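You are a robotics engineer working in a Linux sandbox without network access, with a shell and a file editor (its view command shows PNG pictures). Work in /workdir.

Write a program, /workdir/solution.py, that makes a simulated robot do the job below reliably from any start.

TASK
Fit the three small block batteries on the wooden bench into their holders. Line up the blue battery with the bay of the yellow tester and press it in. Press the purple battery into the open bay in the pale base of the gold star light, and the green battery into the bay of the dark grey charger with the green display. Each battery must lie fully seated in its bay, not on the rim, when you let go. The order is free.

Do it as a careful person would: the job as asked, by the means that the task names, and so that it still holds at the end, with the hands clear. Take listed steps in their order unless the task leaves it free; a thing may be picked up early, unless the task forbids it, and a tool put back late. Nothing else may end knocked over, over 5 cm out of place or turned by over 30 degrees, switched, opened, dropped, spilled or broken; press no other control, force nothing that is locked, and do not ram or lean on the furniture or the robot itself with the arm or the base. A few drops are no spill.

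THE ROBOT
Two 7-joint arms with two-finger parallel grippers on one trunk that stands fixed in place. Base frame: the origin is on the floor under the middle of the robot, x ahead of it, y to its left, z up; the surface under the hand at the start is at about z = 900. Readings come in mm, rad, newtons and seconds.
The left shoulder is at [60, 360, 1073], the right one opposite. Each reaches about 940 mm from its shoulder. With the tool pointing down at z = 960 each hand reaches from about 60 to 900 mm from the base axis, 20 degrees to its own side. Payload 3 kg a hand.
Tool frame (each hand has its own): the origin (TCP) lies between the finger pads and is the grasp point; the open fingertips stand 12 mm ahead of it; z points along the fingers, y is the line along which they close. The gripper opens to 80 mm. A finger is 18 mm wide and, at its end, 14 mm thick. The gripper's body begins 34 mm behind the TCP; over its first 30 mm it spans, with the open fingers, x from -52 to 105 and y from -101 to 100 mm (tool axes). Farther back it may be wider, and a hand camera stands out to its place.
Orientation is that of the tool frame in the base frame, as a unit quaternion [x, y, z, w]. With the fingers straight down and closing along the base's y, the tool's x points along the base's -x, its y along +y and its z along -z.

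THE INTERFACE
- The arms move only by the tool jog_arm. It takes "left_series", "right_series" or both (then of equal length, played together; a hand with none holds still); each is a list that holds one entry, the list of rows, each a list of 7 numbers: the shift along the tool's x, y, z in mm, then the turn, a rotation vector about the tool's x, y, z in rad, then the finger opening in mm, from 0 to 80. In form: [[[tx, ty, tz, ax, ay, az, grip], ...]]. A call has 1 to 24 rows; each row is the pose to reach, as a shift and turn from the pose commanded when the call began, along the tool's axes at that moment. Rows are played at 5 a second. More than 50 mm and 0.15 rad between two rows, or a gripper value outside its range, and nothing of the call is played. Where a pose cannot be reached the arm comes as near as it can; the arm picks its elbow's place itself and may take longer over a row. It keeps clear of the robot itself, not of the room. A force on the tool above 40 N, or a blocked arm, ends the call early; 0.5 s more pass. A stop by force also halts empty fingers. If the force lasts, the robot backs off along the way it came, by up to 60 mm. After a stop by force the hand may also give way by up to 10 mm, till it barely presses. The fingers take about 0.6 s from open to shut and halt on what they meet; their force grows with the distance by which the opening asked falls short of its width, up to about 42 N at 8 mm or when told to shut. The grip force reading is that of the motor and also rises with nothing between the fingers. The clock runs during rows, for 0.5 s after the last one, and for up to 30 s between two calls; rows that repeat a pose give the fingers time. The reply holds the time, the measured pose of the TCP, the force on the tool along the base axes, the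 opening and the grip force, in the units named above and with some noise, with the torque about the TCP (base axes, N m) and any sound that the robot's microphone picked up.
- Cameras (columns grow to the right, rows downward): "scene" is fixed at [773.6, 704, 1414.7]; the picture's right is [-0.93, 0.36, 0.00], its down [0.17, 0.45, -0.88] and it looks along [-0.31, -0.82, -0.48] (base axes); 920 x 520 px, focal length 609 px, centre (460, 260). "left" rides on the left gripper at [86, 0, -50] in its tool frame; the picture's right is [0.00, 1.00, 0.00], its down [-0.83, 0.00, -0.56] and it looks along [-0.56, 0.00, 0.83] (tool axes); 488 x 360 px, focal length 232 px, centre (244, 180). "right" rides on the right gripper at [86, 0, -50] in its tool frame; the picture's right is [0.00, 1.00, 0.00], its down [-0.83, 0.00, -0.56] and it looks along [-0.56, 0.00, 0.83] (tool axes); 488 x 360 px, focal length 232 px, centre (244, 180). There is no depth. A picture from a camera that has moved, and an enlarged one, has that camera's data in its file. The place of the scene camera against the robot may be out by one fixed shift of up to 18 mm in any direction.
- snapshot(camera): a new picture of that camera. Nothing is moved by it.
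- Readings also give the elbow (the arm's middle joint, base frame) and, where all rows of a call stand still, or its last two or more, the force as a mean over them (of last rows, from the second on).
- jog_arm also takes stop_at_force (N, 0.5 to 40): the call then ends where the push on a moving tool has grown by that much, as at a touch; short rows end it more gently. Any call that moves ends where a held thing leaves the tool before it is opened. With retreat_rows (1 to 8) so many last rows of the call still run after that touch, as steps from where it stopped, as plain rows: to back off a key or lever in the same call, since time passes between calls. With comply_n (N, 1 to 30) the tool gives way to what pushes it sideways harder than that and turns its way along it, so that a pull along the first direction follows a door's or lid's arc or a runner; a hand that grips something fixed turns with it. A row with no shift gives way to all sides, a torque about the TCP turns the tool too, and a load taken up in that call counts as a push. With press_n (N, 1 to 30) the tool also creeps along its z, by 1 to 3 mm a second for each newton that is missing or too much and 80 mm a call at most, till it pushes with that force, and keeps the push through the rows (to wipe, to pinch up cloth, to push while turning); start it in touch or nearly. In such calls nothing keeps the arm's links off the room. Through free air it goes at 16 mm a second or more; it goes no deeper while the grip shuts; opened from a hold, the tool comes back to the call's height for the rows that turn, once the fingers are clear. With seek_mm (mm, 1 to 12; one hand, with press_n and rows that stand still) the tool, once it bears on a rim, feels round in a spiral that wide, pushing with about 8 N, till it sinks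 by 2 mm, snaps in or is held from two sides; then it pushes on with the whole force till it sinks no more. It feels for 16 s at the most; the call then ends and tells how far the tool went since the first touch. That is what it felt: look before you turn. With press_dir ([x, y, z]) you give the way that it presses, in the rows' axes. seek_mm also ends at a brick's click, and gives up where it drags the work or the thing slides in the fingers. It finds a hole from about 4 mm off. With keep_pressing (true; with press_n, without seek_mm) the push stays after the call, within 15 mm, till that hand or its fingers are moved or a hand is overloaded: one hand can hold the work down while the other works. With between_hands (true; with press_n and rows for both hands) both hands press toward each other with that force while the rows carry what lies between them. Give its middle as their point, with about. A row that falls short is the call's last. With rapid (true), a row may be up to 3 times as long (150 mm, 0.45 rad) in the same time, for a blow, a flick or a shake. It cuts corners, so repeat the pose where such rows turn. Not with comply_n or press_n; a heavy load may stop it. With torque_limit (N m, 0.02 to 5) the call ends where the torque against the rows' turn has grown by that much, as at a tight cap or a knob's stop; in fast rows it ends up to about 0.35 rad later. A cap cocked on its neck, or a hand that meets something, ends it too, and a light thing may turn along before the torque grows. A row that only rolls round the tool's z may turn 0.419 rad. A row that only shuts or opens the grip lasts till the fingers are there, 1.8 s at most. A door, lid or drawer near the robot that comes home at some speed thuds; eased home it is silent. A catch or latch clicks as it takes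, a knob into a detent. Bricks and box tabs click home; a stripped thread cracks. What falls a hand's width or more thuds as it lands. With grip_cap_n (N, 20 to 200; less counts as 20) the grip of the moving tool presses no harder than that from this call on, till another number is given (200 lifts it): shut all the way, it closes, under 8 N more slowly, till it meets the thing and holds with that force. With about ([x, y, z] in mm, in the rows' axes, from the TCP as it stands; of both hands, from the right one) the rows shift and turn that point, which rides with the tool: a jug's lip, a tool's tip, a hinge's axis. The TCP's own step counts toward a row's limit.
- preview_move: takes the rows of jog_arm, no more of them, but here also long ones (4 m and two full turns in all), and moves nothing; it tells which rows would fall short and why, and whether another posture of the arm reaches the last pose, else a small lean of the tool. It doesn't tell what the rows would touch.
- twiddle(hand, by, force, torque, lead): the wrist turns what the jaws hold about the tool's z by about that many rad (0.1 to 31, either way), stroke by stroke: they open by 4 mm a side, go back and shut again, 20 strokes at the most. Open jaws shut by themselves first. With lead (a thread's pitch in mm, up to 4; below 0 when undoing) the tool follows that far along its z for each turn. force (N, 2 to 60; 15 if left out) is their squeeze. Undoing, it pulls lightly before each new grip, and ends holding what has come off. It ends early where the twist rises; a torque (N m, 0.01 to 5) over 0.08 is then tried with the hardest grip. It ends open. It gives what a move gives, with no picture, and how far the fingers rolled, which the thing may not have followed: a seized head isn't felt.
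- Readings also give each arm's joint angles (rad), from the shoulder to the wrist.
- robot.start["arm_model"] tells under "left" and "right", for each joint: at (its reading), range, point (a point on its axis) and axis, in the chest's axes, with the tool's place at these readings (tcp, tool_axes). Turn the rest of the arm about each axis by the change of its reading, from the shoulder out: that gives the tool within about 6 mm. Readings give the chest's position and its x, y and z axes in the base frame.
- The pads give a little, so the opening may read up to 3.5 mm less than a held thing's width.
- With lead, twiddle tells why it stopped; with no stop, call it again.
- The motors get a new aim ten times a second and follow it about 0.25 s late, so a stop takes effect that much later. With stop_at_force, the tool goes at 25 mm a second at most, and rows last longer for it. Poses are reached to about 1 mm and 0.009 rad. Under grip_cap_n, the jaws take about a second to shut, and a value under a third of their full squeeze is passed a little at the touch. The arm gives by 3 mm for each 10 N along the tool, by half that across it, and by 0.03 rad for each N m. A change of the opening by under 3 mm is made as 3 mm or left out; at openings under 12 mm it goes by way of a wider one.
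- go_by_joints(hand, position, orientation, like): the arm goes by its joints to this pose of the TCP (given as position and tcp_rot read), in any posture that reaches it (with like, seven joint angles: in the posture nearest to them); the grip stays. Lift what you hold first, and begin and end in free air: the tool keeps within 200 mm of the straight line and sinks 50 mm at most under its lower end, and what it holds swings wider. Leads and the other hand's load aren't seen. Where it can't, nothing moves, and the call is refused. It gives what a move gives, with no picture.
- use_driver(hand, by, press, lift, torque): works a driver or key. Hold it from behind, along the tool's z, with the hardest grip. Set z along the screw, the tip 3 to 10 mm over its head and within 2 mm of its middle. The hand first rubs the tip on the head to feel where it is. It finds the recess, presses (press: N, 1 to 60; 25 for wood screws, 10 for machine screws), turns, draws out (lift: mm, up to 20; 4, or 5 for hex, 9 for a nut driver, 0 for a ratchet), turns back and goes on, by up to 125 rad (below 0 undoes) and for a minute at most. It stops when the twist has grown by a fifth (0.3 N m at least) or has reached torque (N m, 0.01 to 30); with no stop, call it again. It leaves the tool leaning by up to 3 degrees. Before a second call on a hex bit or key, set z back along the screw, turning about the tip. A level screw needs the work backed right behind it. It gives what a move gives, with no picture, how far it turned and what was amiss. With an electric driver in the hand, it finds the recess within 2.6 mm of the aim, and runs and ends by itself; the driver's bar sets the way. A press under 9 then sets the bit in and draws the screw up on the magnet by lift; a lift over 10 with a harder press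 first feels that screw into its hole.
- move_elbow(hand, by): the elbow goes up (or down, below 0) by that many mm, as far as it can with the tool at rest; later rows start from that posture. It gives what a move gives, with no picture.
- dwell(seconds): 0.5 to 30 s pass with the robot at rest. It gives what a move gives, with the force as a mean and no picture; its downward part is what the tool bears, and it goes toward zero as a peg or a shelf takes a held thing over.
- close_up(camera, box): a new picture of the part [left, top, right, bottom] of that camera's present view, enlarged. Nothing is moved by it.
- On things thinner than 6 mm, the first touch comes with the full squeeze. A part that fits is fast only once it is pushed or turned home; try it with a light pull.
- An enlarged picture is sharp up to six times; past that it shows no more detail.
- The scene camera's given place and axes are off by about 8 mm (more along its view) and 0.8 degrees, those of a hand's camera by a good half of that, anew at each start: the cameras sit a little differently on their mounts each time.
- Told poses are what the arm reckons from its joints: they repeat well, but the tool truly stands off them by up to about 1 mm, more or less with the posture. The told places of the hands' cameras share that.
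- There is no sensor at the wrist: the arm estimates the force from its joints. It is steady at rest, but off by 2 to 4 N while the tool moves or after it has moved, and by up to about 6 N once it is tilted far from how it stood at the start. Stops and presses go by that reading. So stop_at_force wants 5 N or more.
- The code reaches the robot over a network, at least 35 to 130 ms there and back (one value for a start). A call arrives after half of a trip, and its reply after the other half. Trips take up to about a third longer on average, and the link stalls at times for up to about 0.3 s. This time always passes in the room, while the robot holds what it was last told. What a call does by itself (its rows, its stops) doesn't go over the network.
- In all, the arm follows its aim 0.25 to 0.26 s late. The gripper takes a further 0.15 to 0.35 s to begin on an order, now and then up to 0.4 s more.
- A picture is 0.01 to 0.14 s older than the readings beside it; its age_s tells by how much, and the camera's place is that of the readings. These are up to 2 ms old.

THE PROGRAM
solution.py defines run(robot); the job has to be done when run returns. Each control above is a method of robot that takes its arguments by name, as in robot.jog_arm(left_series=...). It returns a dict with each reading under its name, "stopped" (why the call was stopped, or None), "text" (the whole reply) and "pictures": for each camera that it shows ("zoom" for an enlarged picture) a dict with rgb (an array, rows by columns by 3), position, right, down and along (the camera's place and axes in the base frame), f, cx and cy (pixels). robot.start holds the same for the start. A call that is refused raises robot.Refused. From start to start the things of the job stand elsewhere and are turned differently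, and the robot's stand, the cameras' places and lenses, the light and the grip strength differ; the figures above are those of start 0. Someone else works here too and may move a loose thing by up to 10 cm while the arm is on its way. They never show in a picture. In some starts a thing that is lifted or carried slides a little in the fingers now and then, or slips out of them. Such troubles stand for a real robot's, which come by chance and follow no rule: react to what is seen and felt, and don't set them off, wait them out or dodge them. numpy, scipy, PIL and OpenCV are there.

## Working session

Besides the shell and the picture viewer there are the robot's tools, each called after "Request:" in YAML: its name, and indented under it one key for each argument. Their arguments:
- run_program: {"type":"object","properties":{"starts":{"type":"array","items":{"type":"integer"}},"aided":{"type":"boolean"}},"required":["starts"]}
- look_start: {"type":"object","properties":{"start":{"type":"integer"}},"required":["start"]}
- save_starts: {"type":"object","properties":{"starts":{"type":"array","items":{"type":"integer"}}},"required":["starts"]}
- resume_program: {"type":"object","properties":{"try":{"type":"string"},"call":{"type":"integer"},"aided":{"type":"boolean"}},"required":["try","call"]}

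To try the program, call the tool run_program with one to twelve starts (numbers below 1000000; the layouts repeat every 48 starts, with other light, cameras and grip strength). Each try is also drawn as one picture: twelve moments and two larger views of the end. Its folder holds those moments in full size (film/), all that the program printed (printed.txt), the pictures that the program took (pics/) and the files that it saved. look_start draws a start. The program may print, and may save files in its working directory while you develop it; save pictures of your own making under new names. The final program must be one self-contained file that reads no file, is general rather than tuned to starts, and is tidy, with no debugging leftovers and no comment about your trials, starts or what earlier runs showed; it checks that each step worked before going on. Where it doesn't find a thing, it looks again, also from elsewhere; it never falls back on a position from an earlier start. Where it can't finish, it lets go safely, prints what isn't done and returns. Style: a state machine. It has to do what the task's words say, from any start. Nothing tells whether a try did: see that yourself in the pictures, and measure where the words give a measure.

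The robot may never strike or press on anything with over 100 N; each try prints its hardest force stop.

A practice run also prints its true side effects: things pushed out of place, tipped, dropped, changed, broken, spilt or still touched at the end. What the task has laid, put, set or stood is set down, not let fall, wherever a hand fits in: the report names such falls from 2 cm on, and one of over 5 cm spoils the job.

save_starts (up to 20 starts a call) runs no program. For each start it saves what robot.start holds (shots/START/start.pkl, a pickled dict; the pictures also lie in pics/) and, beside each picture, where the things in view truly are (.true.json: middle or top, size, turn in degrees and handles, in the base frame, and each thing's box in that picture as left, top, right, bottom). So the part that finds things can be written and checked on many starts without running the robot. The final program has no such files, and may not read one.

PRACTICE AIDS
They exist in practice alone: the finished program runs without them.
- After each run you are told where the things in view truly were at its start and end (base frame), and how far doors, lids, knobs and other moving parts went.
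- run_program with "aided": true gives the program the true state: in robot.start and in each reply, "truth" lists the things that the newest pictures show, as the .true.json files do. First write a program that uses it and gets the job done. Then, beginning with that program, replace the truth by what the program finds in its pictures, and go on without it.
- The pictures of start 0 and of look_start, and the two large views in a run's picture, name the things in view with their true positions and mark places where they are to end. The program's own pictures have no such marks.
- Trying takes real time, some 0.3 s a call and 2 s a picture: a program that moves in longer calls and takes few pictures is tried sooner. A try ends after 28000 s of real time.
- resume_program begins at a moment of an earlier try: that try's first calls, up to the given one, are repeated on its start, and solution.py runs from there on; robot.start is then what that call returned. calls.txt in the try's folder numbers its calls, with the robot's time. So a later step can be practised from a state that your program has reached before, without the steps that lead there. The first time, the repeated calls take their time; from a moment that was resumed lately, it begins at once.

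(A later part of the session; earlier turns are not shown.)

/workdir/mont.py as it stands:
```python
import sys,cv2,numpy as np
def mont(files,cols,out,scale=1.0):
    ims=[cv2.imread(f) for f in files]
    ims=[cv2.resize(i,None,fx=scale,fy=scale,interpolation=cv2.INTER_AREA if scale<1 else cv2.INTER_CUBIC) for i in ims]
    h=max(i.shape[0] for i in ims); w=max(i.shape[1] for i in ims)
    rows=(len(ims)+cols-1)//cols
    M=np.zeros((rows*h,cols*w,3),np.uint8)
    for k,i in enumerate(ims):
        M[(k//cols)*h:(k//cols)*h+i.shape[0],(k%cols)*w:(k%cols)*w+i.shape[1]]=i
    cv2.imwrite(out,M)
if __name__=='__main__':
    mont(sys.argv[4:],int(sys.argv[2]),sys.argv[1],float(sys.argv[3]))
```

View /workdir/v/a.png

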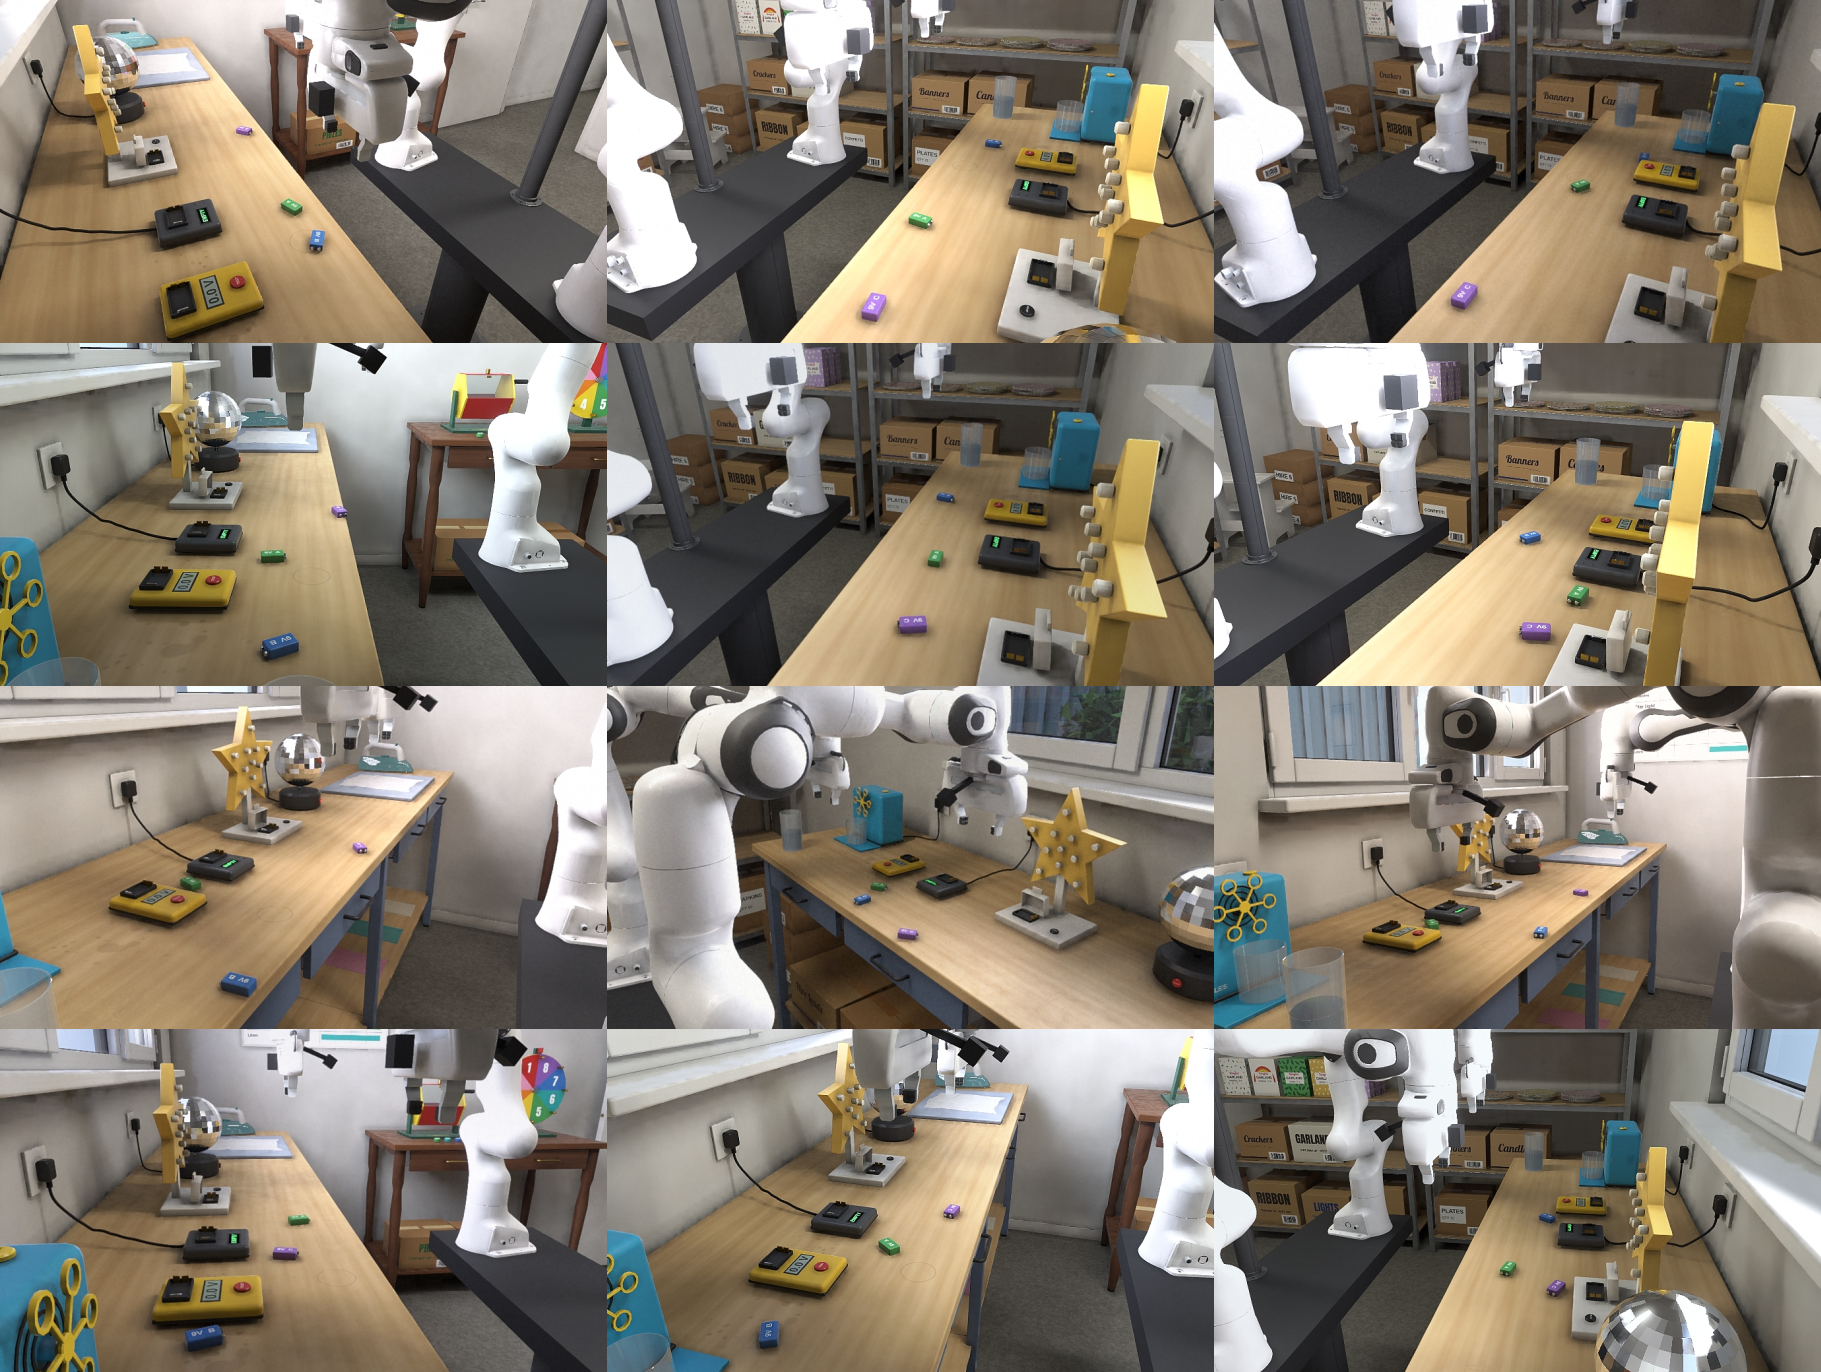

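View /workdir/v/b.png

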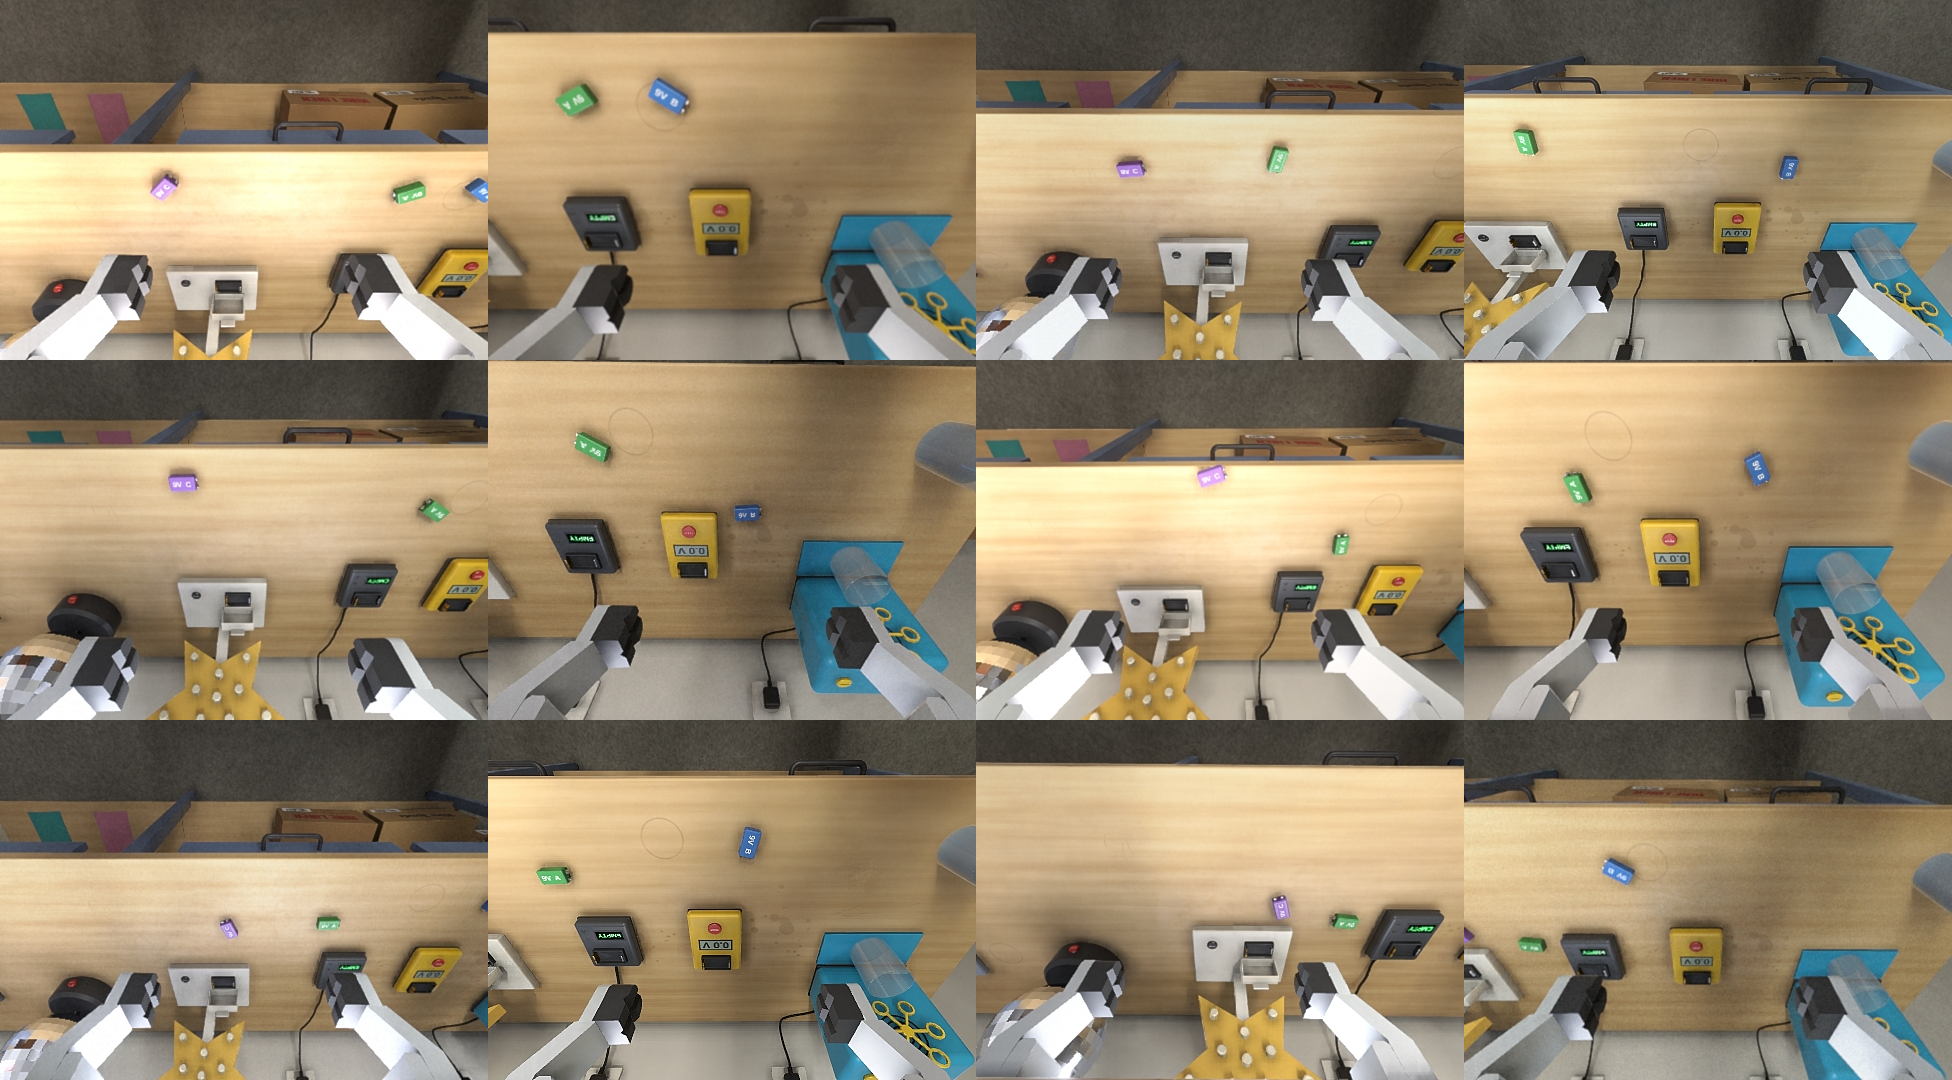

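```bash
cd /workdir; cat > lib0.py <<'E'
import numpy as np, cv2, json, pickle
from scipy.spatial.transform import Rotation as Rot
DOWN=np.array([[-1.,0,0],[0,1,0],[0,0,-1]])
def Rz(a): return Rot.from_euler('z',a,degrees=True).as_matrix()
def Ry(a): return Rot.from_euler('y',a,degrees=True).as_matrix()
def Rx(a): return Rot.from_euler('x',a,degrees=True).as_matrix()
class Arm:
    def __init__(s,robot,side):
        s.r=robot; s.side=side; s.upd(robot.start); s.grip=robot.start[side+'_gripper_width']; s.grip=min(80,s.grip)
    def upd(s,o):
        s.o=o
        s.p=np.array(o[s.side+'_position'],float); s.R=Rot.from_quat(o[s.side+'_tcp_rot']).as_matrix()
    def rows(s,p,R,grip,step=40,astep=0.13):
        d=s.R.T@(np.array(p,float)-s.p); rv=Rot.from_matrix(s.R.T@R).as_rotvec()
        n=max(1,int(np.ceil(max(np.linalg.norm(d)/step,np.linalg.norm(rv)/astep))))
        return [[*map(float,d*k/n),*map(float,rv*k/n),float(grip)] for k in range(1,n+1)]
    def go(s,p,R=None,grip=None,step=40,**kw):
        if R is None: R=s.R
        if grip is not None: s.grip=grip
        while True:
            rows=s.rows(p,R,s.grip,step)
            o=s.r.jog_arm(**{s.side+'_series':[rows[:24]]},**kw); s.upd(o)
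            if len(rows)<=24 or o['stopped']: break
        print(s.side,'go',np.round(p,1),'->',s.p,'F',o[s.side+'_force'],'w',o[s.side+'_gripper_width'],o['stopped'], 'ang err %.3f'%np.linalg.norm(Rot.from_matrix(s.R.T@R).as_rotvec()))
        return o
def proj(pic,P):
    d=np.asarray(P,float)-pic['position']
    z=d@pic['along']
    return np.stack([pic['cx']+pic['f']*(d@pic['right'])/z,pic['cy']+pic['f']*(d@pic['down'])/z],-1)
def zoom(robot,cam,pic,P,half):
    u,v=proj(pic,P); z=(np.array(P)-pic['position'])@pic['along']; h=half*pic['f']/z
    H,W=pic['rgb'].shape[:2]
    box=[int(max(0,u-h*W/H)),int(max(0,v-h)),int(min(W,u+h*W/H)),int(min(H,v+h))]
    o=robot.close_up(camera=cam,box=box)
    return o
E
cat > solution.py <<'E'
import sys; sys.path.insert(0,'/workdir')
from lib0 import *
def run(robot):
    st=robot.start
    T={}
    for t in st['truth'] if isinstance(st['truth'],list) else st['truth']['things']:
        T.setdefault(t['name'],[]).append(t)
    print(type(st['truth']), [k for k in T])
    tb=np.array(T['battery tester bay'][0]['top']); cb=np.array(T['battery charger bay'][0]['top']); sb=np.array(T['star light battery bay'][0]['top'])
    sc=st['pictures']['scene']
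    for P,h in ((tb,50),(cb,50),(sb+[15,0,20],70),(sb+[30,-30,130],220)):
        o=zoom(robot,'scene',sc,P,h); print({k:(v.shape if k=='rgb' else v) for k,v in o['pictures']['zoom'].items()})
    zoom(robot,'scene',sc,st['right_position']+np.array([0,0,70]),140)
    L=Arm(robot,'left'); R=Arm(robot,'right')
    o=L.go(tb+[-10,0,90],DOWN); print(o['text']); print(list(o['pictures']))
    pic=robot.snapshot(camera='left')['pictures']['left']
    zoom(robot,'left',pic,tb,45)
    o=R.go(sb+[-70,0,100],DOWN)
    pic=robot.snapshot(camera='right')['pictures']['right']
    zoom(robot,'right',pic,sb+[10,0,15],60)
    b=np.array(T['rechargeable battery'][0]['centre'])
    L.go([b[0],b[1],1020],DOWN)
    L.go(b+[30,0,60],DOWN)
    pic=robot.snapshot(camera='left')['pictures']['left']
    zoom(robot,'left',pic,b,35)
    L.go([b[0],b[1],1060],DOWN)
    L.go(cb+[-10,0,130],DOWN)
    L.go(cb+[-10,0,90],DOWN)
    pic=robot.snapshot(camera='left')['pictures']['left']
    zoom(robot,'left',pic,cb,45)
E
```

```text
(no output)
```

Request:
run_program:
  starts: [3]
  aided: true

```text
start 3: the program ran to its end; ended at 17 s after 20 calls; force stops 0; side effects: none; picture: runs/005_start3/film.png
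truly, at the start (base frame, mm): rechargeable battery middle [698.0, 292.0, 908.0], turned -3.0 degrees; battery tester bay top [903.0, 200.0, 930.0], turned -90.0 degrees; rechargeable battery middle [665.0, -449.0, 908.0], turned 95.0 degrees; star light battery bay top [893.0, -295.0, 922.0], turned -90.0 degrees; rechargeable battery middle [646.0, -194.0, 908.0], turned -9.0 degrees; battery charger bay top [880.0, -10.0, 932.0], turned -90.0 degrees; battery tester test key middle [812.0, 200.0, 931.0], slid to -0.0 (shut 0.0, open 2.0)
truly, at the end (base frame, mm): rechargeable battery middle [698.0, 292.0, 908.0], turned -3.0 degrees; battery tester bay top [903.0, 200.0, 930.0], turned -90.0 degrees; rechargeable battery middle [665.0, -449.0, 908.0], turned 95.0 degrees; star light battery bay top [893.0, -295.0, 922.0], turned -90.0 degrees; rechargeable battery middle [646.0, -194.0, 908.0], turned -9.0 degrees; battery charger bay top [880.0, -10.0, 932.0], turned -90.0 degrees; star light battery lid middle [931.0, -295.0, 954.0], turned to 85.0 degrees (shut 0.0, open 85.0); star marquee light middle [928.0, -330.0, 1075.0], turned -90.0 degrees; star marquee light power switch middle [883.0, -390.0, 923.0], slid to -0.0 (shut 0.0, open 2.0); battery tester test key middle [812.0, 200.0, 931.0], slid to -0.0 (shut 0.0, open 2.0); battery tester middle [858.0, 200.0, 921.0], turned -90.0 degrees; battery charger middle [860.0, -10.0, 922.0], turned -90.0 degrees; battery charger cord middle [1062.0, -53.0, 939.0]; bubble machine power switch middle [988.0, 460.0, 1103.0], slid to -0.0 (shut 0.0, open 2.0); mirror ball globe middle [968.0, -670.0, 1065.0], turned to -0.0 degrees (shut 0.0, open 360.0); bubble wand wheel middle [923.0, 520.0, 1060.0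], turned to 0.0 degrees (shut 0.0, open 360.0)
truly, parts that move: battery tester test key slides from 0 (shut) to 2 (open) mm: -0 at the start, -0 to -0 on the way, -0 at the end; bubble machine power switch slides from 0 (shut) to 2 (open) mm: -0 at the start, -0 to -0 on the way, -0 at the end; hire bench first drawer slides from 0 (shut) to 320 (open) mm: 0 at the start, 0 to 0 on the way, 0 at the end; bubble wand wheel turns from 0 (shut) to 360 (open) degrees: 0 at the start, 0 to 0 on the way, 0 at the end; star light battery lid turns from 0 (shut) to 85 (open) degrees: 85 at the start, 85 to 85 on the way, 85 at the end; star marquee light power switch slides from 0 (shut) to 2 (open) mm: -0 at the start, -0 to -0 on the way, -0 at the end; hire bench second drawer slides from 0 (shut) to 320 (open) mm: 0 at the start, 0 to 0 on the way, 0 at the end; mirror ball globe turns from 0 (shut) to 360 (open) degrees: -0 at the start, -0 to -0 on the way, -0 at the end
, -0.9058]), 'along': array([-0.3324,  0.8426, -0.4237]), 'f': 5676.9, 'cx': -1668.6, 'cy': 399.8, 'age_s': 0.04, 'rgb': (520, 920, 3)}
{'position': array([ 888.1, -882.8, 1370.1]), 'right': array([0.9302, 0.367 , 0.    ]), 'down': array([ 0.1555, -0.3941, -0.9058]), 'along': array([-0.3324,  0.8426, -0.4237]), 'f': 4785.5, 'cx': -1155.7, 'cy': -6.1, 'age_s': 0.034, 'rgb': (520, 920, 3)}
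{'position': array([ 888.1, -882.8, 1370.1]), 'right': array([0.9302, 0.367 , 0.    ]), 'down': array([ 0.1555, -0.3941, -0.9058]), 'along': array([-0.3324,  0.8426, -0.4237]), 'f': 2479.4, 'cx': -404.7, 'cy': -327.0, 'age_s': 0.051, 'rgb': (520, 920, 3)}
{'position': array([ 888.1, -882.8, 1370.1]), 'right': array([0.9302, 0.367 , 0.    ]), 'down': array([ 0.1555, -0.3941, -0.9058]), 'along': array([-0.3324,  0.8426, -0.4237]), 'f': 786.7, 'cx': 345.0, 'cy': 195.0, 'age_s': 0.035, 'rgb': (520, 920, 3)}
left go [ 893.  200. 1020.] -> [ 820.7  187.8 1065. ] F [1.6, -0.4, 0.9] w 80.0 None ang err 0.003
clock: 3.6
left_position: [820.7, 187.8, 1065.0]
left_tcp_rot: [0.0, 1.0, -0.001, 0.001]
left_force: [1.6, -0.4, 0.9]
left_wrist_torque: [0.09, 0.13, -0.15]
left_gripper_width: 80.0
left_gripper_force: 0.1
left_joint angles: [0.22, 1.059, 0.009, 0.424, -0.005, 1.656, 0.223]
left_elbow: [368.0, 290.1, 1156.0]
left hand out of reach, approached as far as the arm can: row 9 (row 9: the arm is stretched; short by 11.0 mm and 0.0 rad)
right_position: [537.1, -295.1, 1210.5]
right_tcp_rot: [0.0, 1.0, 0.0, 0.0]
right_force: [1.4, -0.5, 0.5]
right_wrist_torque: [-0.04, 0.18, 0.06]
right_gripper_width: 80.0
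right_gripper_force: 0.1
right_joint angles: [0.051, -0.253, 0.073, 1.99, 0.019, 1.405, 0.119]
right_elbow: [60.1, -353.9, 1400.1]
left joints allow a turn about the tool's z of: [3.84, -1.92]
chest position: [0.2, -0.2, 1073.0]
chest axes: [[1.0, 0.0, -0.0001], [0.0, 1.0, 0.0], [0.0001, 0.0, 1.0]]
[]
right go [ 823. -295. 1022.] -> [ 823.1 -295.8 1023.2] F [2.0, 0.0, 0.4] w 80.0 None ang err 0.000
left go [ 698.  292. 1020.] -> [ 698.1  291.4 1020.6] F [0.3, -1.1, 0.2] w 80.0 None ang err 0.003
left go [728. 292. 968.] -> [728.  293.2 967.8] F [-0.3, -1.7, 1.2] w 80.0 None ang err 0.003
left go [ 698.  292. 1060.] -> [ 697.6  291.6 1059.6] F [-0.9, -0.7, 0.8] w 80.0 None ang err 0.008
left go [ 870.  -10. 1062.] -> [ 799.6  112.3 1061.1] F [-0.6, -0.3, 0.6] w 80.0 None ang err 0.002
left go [ 870.  -10. 1022.] -> [ 799.   110.2 1060.6] F [-0.9, -0.2, 0.9] w 80.0 None ang err 0.003
```

```bash
cd /workdir; ls runs/005_start3 runs/005_start3/pics; cd runs/005_start3/pics; python3 ../../../mont.py ../../../v/a.png 2 1 $(ls *zoom*.png | head -6)
```

```text
runs/005_start3:
calls.txt
film
film.png
pics
printed.txt
solution.py

runs/005_start3/pics:
000_left.json
000_left.png
000_right.json
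000_right.png
000_scene.json
000_scene.png
001_zoom.json
001_zoom.png
002_zoom.json
002_zoom.png
003_zoom.json
003_zoom.png
004_zoom.json
004_zoom.png
005_zoom.json
005_zoom.png
007_left.json
007_left.png
008_zoom.json
008_zoom.png
011_right.json
011_right.png
012_zoom.json
012_zoom.png
016_left.json
016_left.png
017_zoom.json
017_zoom.png
021_left.json
021_left.png
022_zoom.json
022_zoom.png
```

View /workdir/v/a.png

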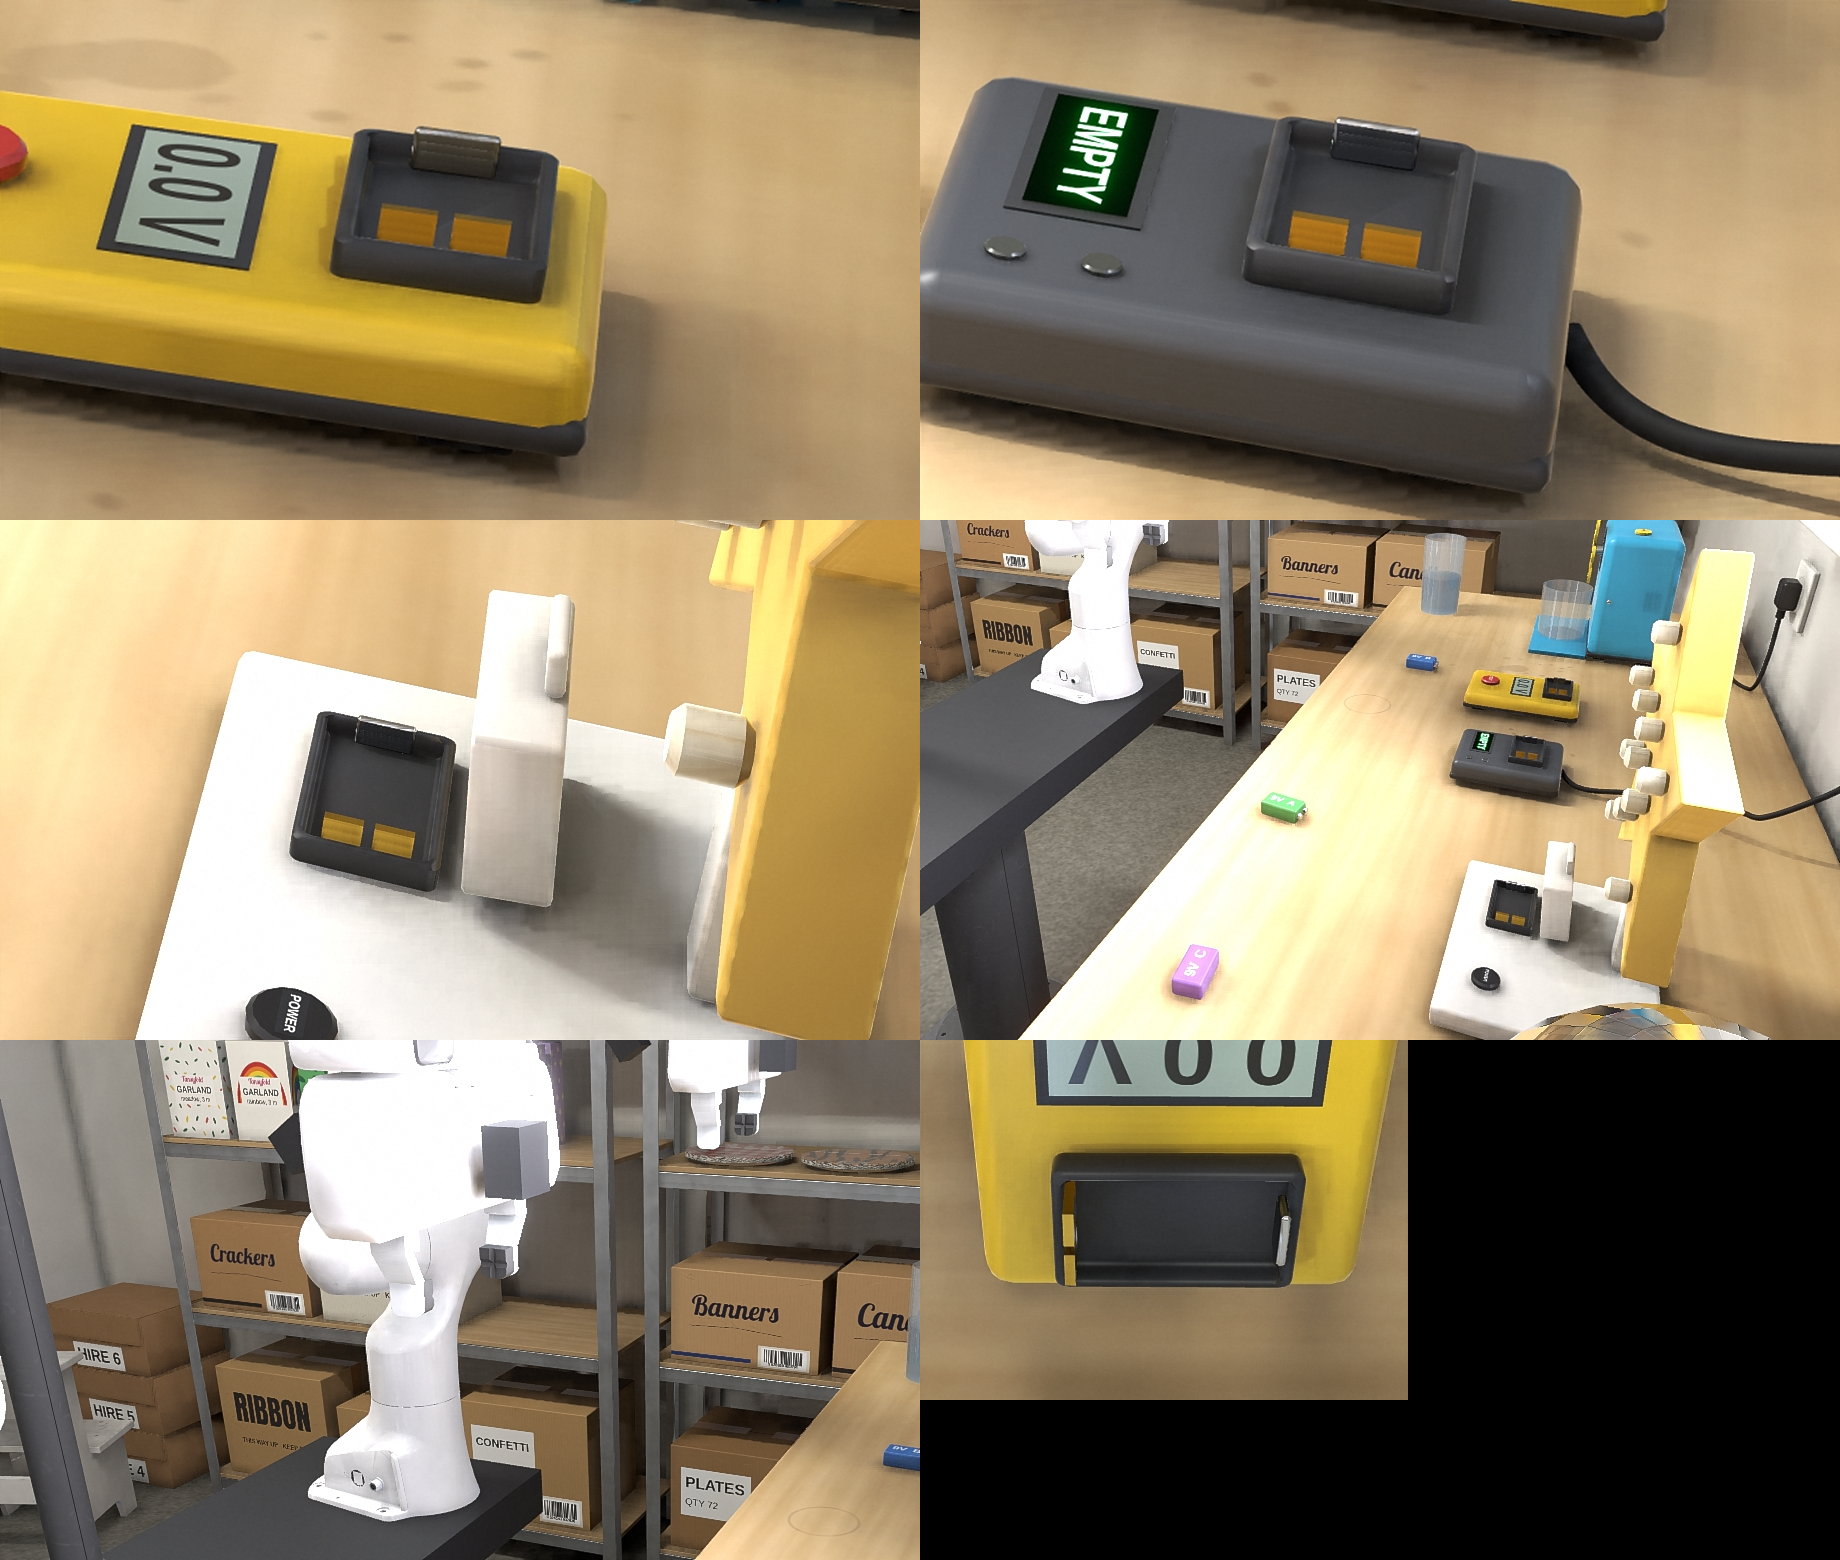

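```bash
cd /workdir; cd runs/005_start3/pics; python3 ../../../mont.py ../../../v/a.png 3 1.2 007_left.png 011_right.png 012_zoom.png 016_left.png 017_zoom.png 022_zoom.png; cat 017_zoom.json; cat ../calls.txt
```

```text
{"position": [642.3, 293.8, 1017.9], "right": [0.0001, 1.0, -0.0023], "down": [0.8254, 0.0012, 0.5645], "along": [0.5645, -0.0019, -0.8254], "f": 624.3, "cx": 253.4, "cy": 263.3, "age_s": 0.054}1 0.1 s close_up
2 0.3 s close_up
3 0.4 s close_up
4 0.6 s close_up
5 0.7 s close_up
6 3.6 s jog_arm
7 3.8 s snapshot
8 3.9 s close_up
9 7.2 s jog_arm
10 7.4 s snapshot
11 7.6 s close_up
12 10.6 s jog_arm
13 12.4 s jog_arm
14 12.5 s snapshot
15 12.7 s close_up
16 13.9 s jog_arm
17 16.2 s jog_arm
18 17.0 s jog_arm
19 17.2 s snapshot
20 17.3 s close_up
```

View /workdir/v/a.png

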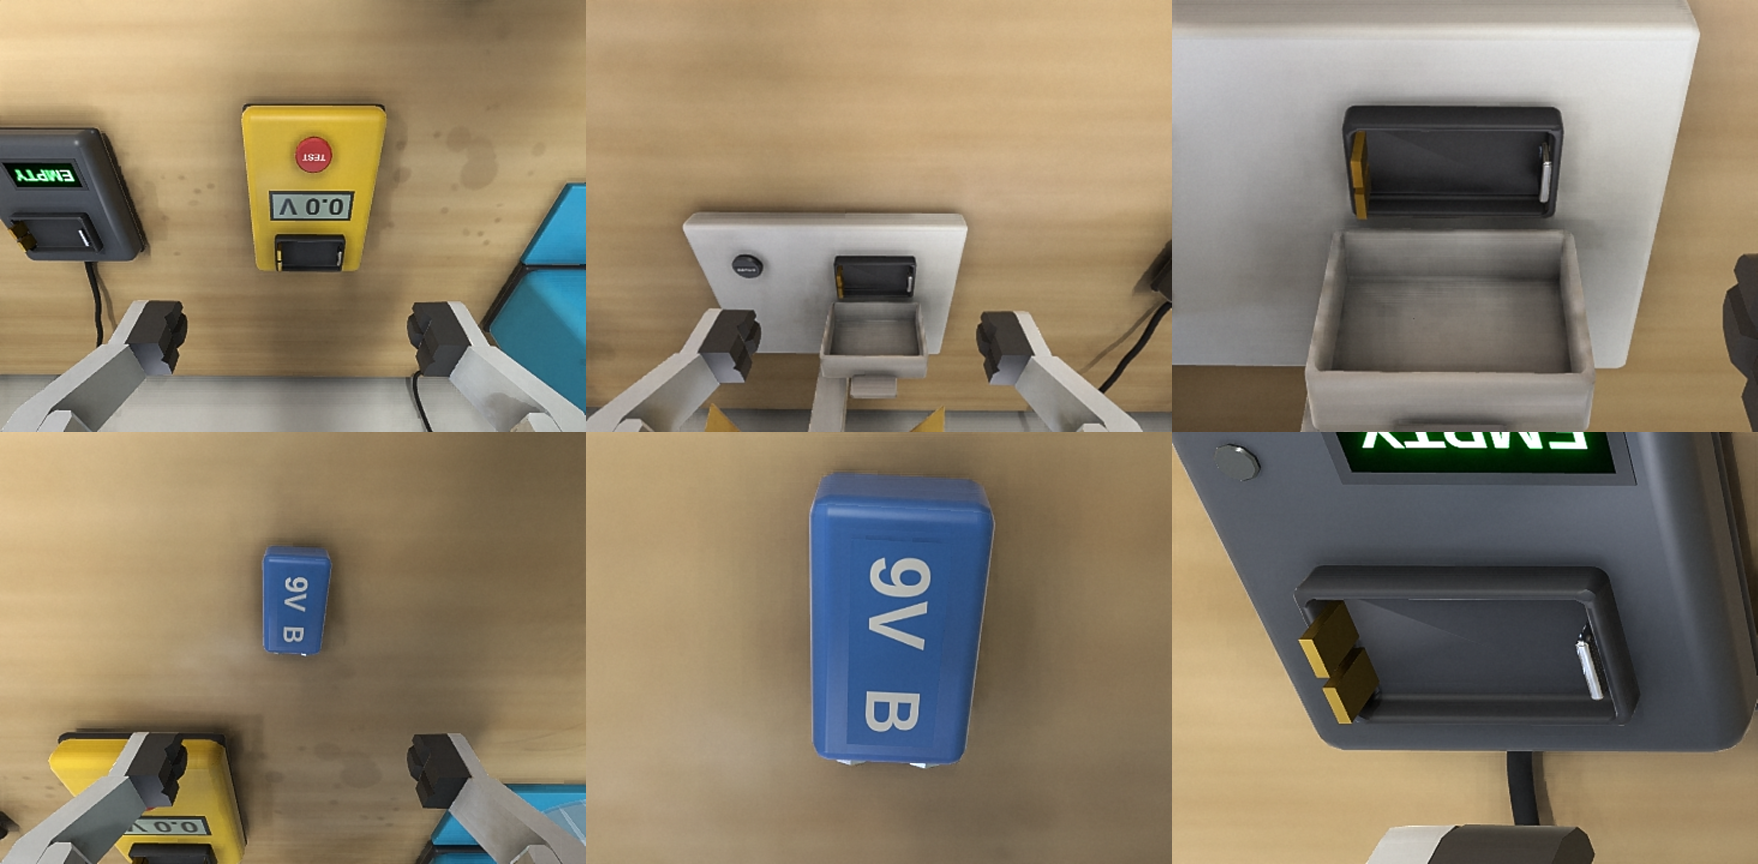

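```bash
cd /workdir; cat >> lib0.py <<'E'
def truth(o):
    T={}
    for t in o['truth'] if isinstance(o['truth'],list) else o['truth']['things']:
        T.setdefault(t['name'],[]).append(t)
    return T
def flipR(tilt,yaw=0):
    # camera on the far side, fingers leaning toward +x (turned by yaw)
    return Rz(yaw)@Ry(-tilt)@Rz(180)@DOWN
def spin(A,ang):
    n=int(np.ceil(abs(ang)/0.4))
    o=A.r.jog_arm(**{A.side+'_series':[[[0,0,0,0,0,ang*k/n,A.grip] for k in range(1,n+1)]]}); A.upd(o); return o
def shot(robot,A,P,half):
    pic=dict(position=A.p+A.R@np.array([86,0,-50.]),right=A.R@np.array([0,1,0.]),down=A.R@np.array([-0.827,0,-0.562]),along=A.R@np.array([-0.562,0,0.827]),f=robot.start['pictures'][A.side]['f'],cx=244,cy=180,rgb=robot.start['pictures'][A.side]['rgb'])
    return zoom(robot,A.side,pic,P,half)
E
cat > solution.py <<'E'
import sys; sys.path.insert(0,'/workdir')
from lib0 import *
def run(robot):
    st=robot.start
    T=truth(st)
    tb=np.array(T['battery tester bay'][0]['top']); cb=np.array(T['battery charger bay'][0]['top']); sb=np.array(T['star light battery bay'][0]['top'])
    sc=st['pictures']['scene']
    L=Arm(robot,'left'); R=Arm(robot,'right')
    spin(L,np.pi-0.01); spin(R,-np.pi+0.01)
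    L.go([650,200,1080],flipR(45))
    o=L.go(tb+[-20,0,70],flipR(45)); print(o['text'])
    robot.snapshot(camera='left')
    shot(robot,L,tb,32)
    zoom(robot,'scene',sc,L.p+[-20,0,40],120)
    L.go(tb+[-70,0,70],flipR(45)); shot(robot,L,tb,32)
    L.go(tb+[-20,50,70],flipR(45)); shot(robot,L,tb,32)
    L.go(tb+[-20,-50,70],flipR(45)); shot(robot,L,tb,32)
    b=np.array(T['rechargeable battery'][0]['centre'])
    L.go(b+[0,0,110],flipR(45))
    L.go(b+[-20,0,50],flipR(45)); shot(robot,L,b,28)
    L.go(b+[-20,-70,50],flipR(45)); shot(robot,L,b,28)
    L.go(b+[-70,-70,40],flipR(45)); shot(robot,L,b,28)
    L.go(b+[-70,0,150],flipR(45),grip=30); shot(robot,L,L.p,28)
    zoom(robot,'scene',sc,L.p,30)
    R.go([650,-300,1080],flipR(45))
    o=R.go(sb+[-70,0,100],flipR(45)); print(o['text'])
    robot.snapshot(camera='right')
    shot(robot,R,sb+[20,0,20],60)
    R.go(sb+[-70,-110,100],flipR(45));robot.snapshot(camera='right')
    R.go(sb+[-70,110,100],flipR(45));robot.snapshot(camera='right')
    R.go(sb+[-70,110,200],flipR(45));robot.snapshot(camera='right')
    o=R.go(cb+[-20,0,70],flipR(45)); print(o['text'])
    shot(robot,R,cb,32)
E
```

```text
(no output)
```

Request:
run_program:
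  starts: [47]
  aided: true

```text
start 47: the program ran to its end; ended at 29 s after 35 calls; force stops 0; side effects: none; picture: runs/006_start47/film.png
truly, at the start (base frame, mm): rechargeable battery middle [599.0, 243.0, 908.0], turned -89.0 degrees; battery tester bay top [853.0, 150.0, 930.0], turned -90.0 degrees; rechargeable battery middle [617.0, -455.0, 908.0], turned -70.0 degrees; star light battery bay top [843.0, -345.0, 922.0], turned -90.0 degrees; rechargeable battery middle [549.0, 70.0, 908.0], turned 149.0 degrees; battery charger bay top [830.0, -60.0, 932.0], turned -90.0 degrees; battery tester test key middle [762.0, 150.0, 931.0], slid to -0.0 (shut 0.0, open 2.0); battery tester middle [808.0, 150.0, 921.0], turned -90.0 degrees; star marquee light middle [878.0, -380.0, 1075.0], turned -90.0 degrees; star light battery lid middle [881.0, -345.0, 954.0], turned to 85.0 degrees (shut 0.0, open 85.0); star marquee light power switch middle [833.0, -440.0, 923.0], slid to -0.0 (shut 0.0, open 2.0); hire bench second drawer middle [701.0, -193.0, 797.0], slid to 0.0 (shut 0.0, open 320.0); battery charger middle [810.0, -60.0, 922.0], turned -90.0 degrees
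truly, at the end (base frame, mm): rechargeable battery middle [599.0, 243.0, 908.0], turned -89.0 degrees; battery tester bay top [853.0, 150.0, 930.0], turned -90.0 degrees; rechargeable battery middle [617.0, -455.0, 908.0], turned -70.0 degrees; star light battery bay top [843.0, -345.0, 922.0], turned -90.0 degrees; rechargeable battery middle [549.0, 70.0, 908.0], turned 149.0 degrees; battery charger bay top [830.0, -60.0, 932.0], turned -90.0 degrees; battery charger middle [810.0, -60.0, 922.0], turned -90.0 degrees; battery charger cord middle [1012.0, -103.0, 939.0]; battery tester middle [808.0, 150.0, 921.0], turned -90.0 degrees; battery tester test key middle [762.0, 150.0, 931.0], slid to -0.0 (shut 0.0, open 2.0); star light battery lid middle [881.0, -345.0, 954.0], turned to 85.0 degrees (shut 0.0, open 85.0); bubble mix beaker middle [618.0, 550.0, 970.0], turned 180.0 degrees; star marquee light middle [878.0, -380.0, 1075.0], turned -90.0 degrees; star marquee light power switch middle [833.0, -440.0, 923.0], slid to -0.0 (shut 0.0, open 2.0); bubble feed cup middle [843.0, 470.0, 951.0], turned -180.0 degrees; bubble wand wheel middle [873.0, 470.0, 1060.0], turned to 0.0 degrees (shut 0.0, open 360.0)
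truly, parts that move: battery tester test key slides from 0 (shut) to 2 (open) mm: -0 at the start, -0 to -0 on the way, -0 at the end; star light battery lid turns from 0 (shut) to 85 (open) degrees: 85 at the start, 85 to 85 on the way, 85 at the end; star marquee light power switch slides from 0 (shut) to 2 (open) mm: -0 at the start, -0 to -0 on the way, -0 at the end; hire bench second drawer slides from 0 (shut) to 320 (open) mm: 0 at the start, 0 to 0 on the way, 0 at the end; hire bench first drawer slides from 0 (shut) to 320 (open) mm: 0 at the start, 0 to 0 on the way, 0 at the end; bubble wand wheel turns from 0 (shut) to 360 (open) degrees: 0 at the start, 0 to 0 on the way, 0 at the end; bubble machine power switch slides from 0 (shut) to 2 (open) mm: -0 at the start, -0 to -0 on the way, -0 at the end; mirror ball power switch slides from 0 (shut) to 2 (open) mm: -0 at the start, -0 to -0 on the way, -0 at the end
 err 0.002
left go [579. 173. 958.] -> [578.9 173.2 957.4] F [0.3, -0.6, 1.7] w 80.1 None ang err 0.002
left go [529. 173. 948.] -> [529.5 172.6 948.4] F [1.3, -0.8, 1.1] w 80.1 None ang err 0.003
left go [ 529.  243. 1058.] -> [ 528.7  244.  1058.1] F [-1.5, -0.6, 0.3] w 29.7 None ang err 0.006
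right go [ 650 -300 1080] -> [ 649.6 -299.8 1080.3] F [-1.9, -0.2, 0.7] w 80.1 None ang err 0.008
right go [ 773. -345. 1022.] -> [ 773.2 -344.9 1021.9] F [-1.8, 0.2, 2.4] w 80.1 None ang err 0.009
clock: 21.8
left_position: [528.4, 244.2, 1057.8]
left_tcp_rot: [0.924, -0.001, 0.384, 0.002]
left_force: [0.1, 0.5, 0.5]
left_wrist_torque: [0.02, 0.2, -0.16]
left_gripper_width: 29.7
left_gripper_force: 0.0
left_joint angles: [0.534, -0.347, -0.415, 2.642, -1.45, 0.194, -1.693]
left_elbow: [45.0, 407.1, 1396.0]
right_position: [773.2, -344.9, 1021.9]
right_tcp_rot: [0.926, 0.0, 0.379, -0.002]
right_force: [-1.8, 0.2, 2.4]
right_wrist_torque: [-0.11, -0.02, 0.13]
right_gripper_width: 80.1
right_gripper_force: 0.1
right_joint angles: [-0.148, 0.37, 0.105, 2.018, -0.567, -0.024, -2.637]
right_elbow: [250.1, -380.0, 1338.1]
right joints allow a turn about the tool's z of: [6.109, -1.396]
chest position: [-0.1, 0.2, 1072.9]
chest axes: [[1.0, 0.0, 0.0002], [0.0, 1.0, -0.0001], [-0.0002, 0.0001, 1.0]]
right go [ 773. -455. 1022.] -> [ 772.6 -455.9 1022.4] F [-0.8, -1.2, 0.9] w 80.1 None ang err 0.010
right go [ 773. -235. 1022.] -> [ 773.1 -234.9 1022.3] F [-0.3, -0.7, 1.4] w 80.1 None ang err 0.010
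right go [ 773. -235. 1122.] -> [ 772.8 -235.3 1121.8] F [-1.4, -1.4, 0.8] w 80.1 None ang err 0.004
right go [ 810.  -60. 1002.] -> [ 809.6  -59.7 1002.9] F [-1.2, 0.2, 1.6] w 80.1 None ang err 0.004
clock: 28.8
left_position: [528.8, 243.4, 1057.7]
left_tcp_rot: [0.924, -0.001, 0.383, 0.002]
left_force: [0.4, 0.0, 1.4]
left_wrist_torque: [0.12, 0.4, -0.36]
left_gripper_width: 29.7
left_gripper_force: 0.0
left_joint angles: [0.534, -0.347, -0.414, 2.642, -1.449, 0.194, -1.693]
left_elbow: [46.1, 407.1, 1396.0]
right_position: [809.6, -59.7, 1002.9]
right_tcp_rot: [0.924, 0.002, 0.383, 0.0]
right_force: [-1.2, 0.2, 1.6]
right_wrist_torque: [-0.42, -0.03, 0.06]
right_gripper_width: 80.1
right_gripper_force: 0.0
right_joint angles: [0.469, 0.646, -0.133, 1.553, -0.771, 0.281, -2.077]
right_elbow: [293.0, -253.8, 1276.1]
right joints allow a turn about the tool's z of: [5.236, -1.745]
chest position: [0.1, 0.1, 1072.9]
chest axes: [[1.0, 0.0, 0.0], [0.0, 1.0, 0.0], [0.0, 0.0, 1.0]]
```

```bash
cd /workdir; cd runs/006_start47/pics; ls *.png | tr '\n' ' '; python3 - <<'E'
import glob,cv2,sys
sys.path.insert(0,'/workdir')
from mont import mont
fs=sorted(f for f in glob.glob('*.png') if not f.startswith('000'))
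a=[f for f in fs if cv2.imread(f).shape[1]==488]; b=[f for f in fs if cv2.imread(f).shape[1]!=488]
print(a,b)
mont(a,4,'/workdir/v/a.png'); mont(b,2,'/workdir/v/b.png')
E
```

```text
000_left.png 000_right.png 000_scene.png 006_left.png 007_zoom.png 008_zoom.png 010_zoom.png 012_zoom.png 015_zoom.png 018_zoom.png 020_zoom.png 023_zoom.png 025_zoom.png 026_zoom.png 030_right.png 031_zoom.png 033_right.png 035_right.png 037_right.png 040_zoom.png ['006_left.png', '007_zoom.png', '010_zoom.png', '012_zoom.png', '015_zoom.png', '018_zoom.png', '020_zoom.png', '023_zoom.png', '025_zoom.png', '030_right.png', '031_zoom.png', '033_right.png', '035_right.png', '037_right.png', '040_zoom.png'] ['008_zoom.png', '026_zoom.png']
```

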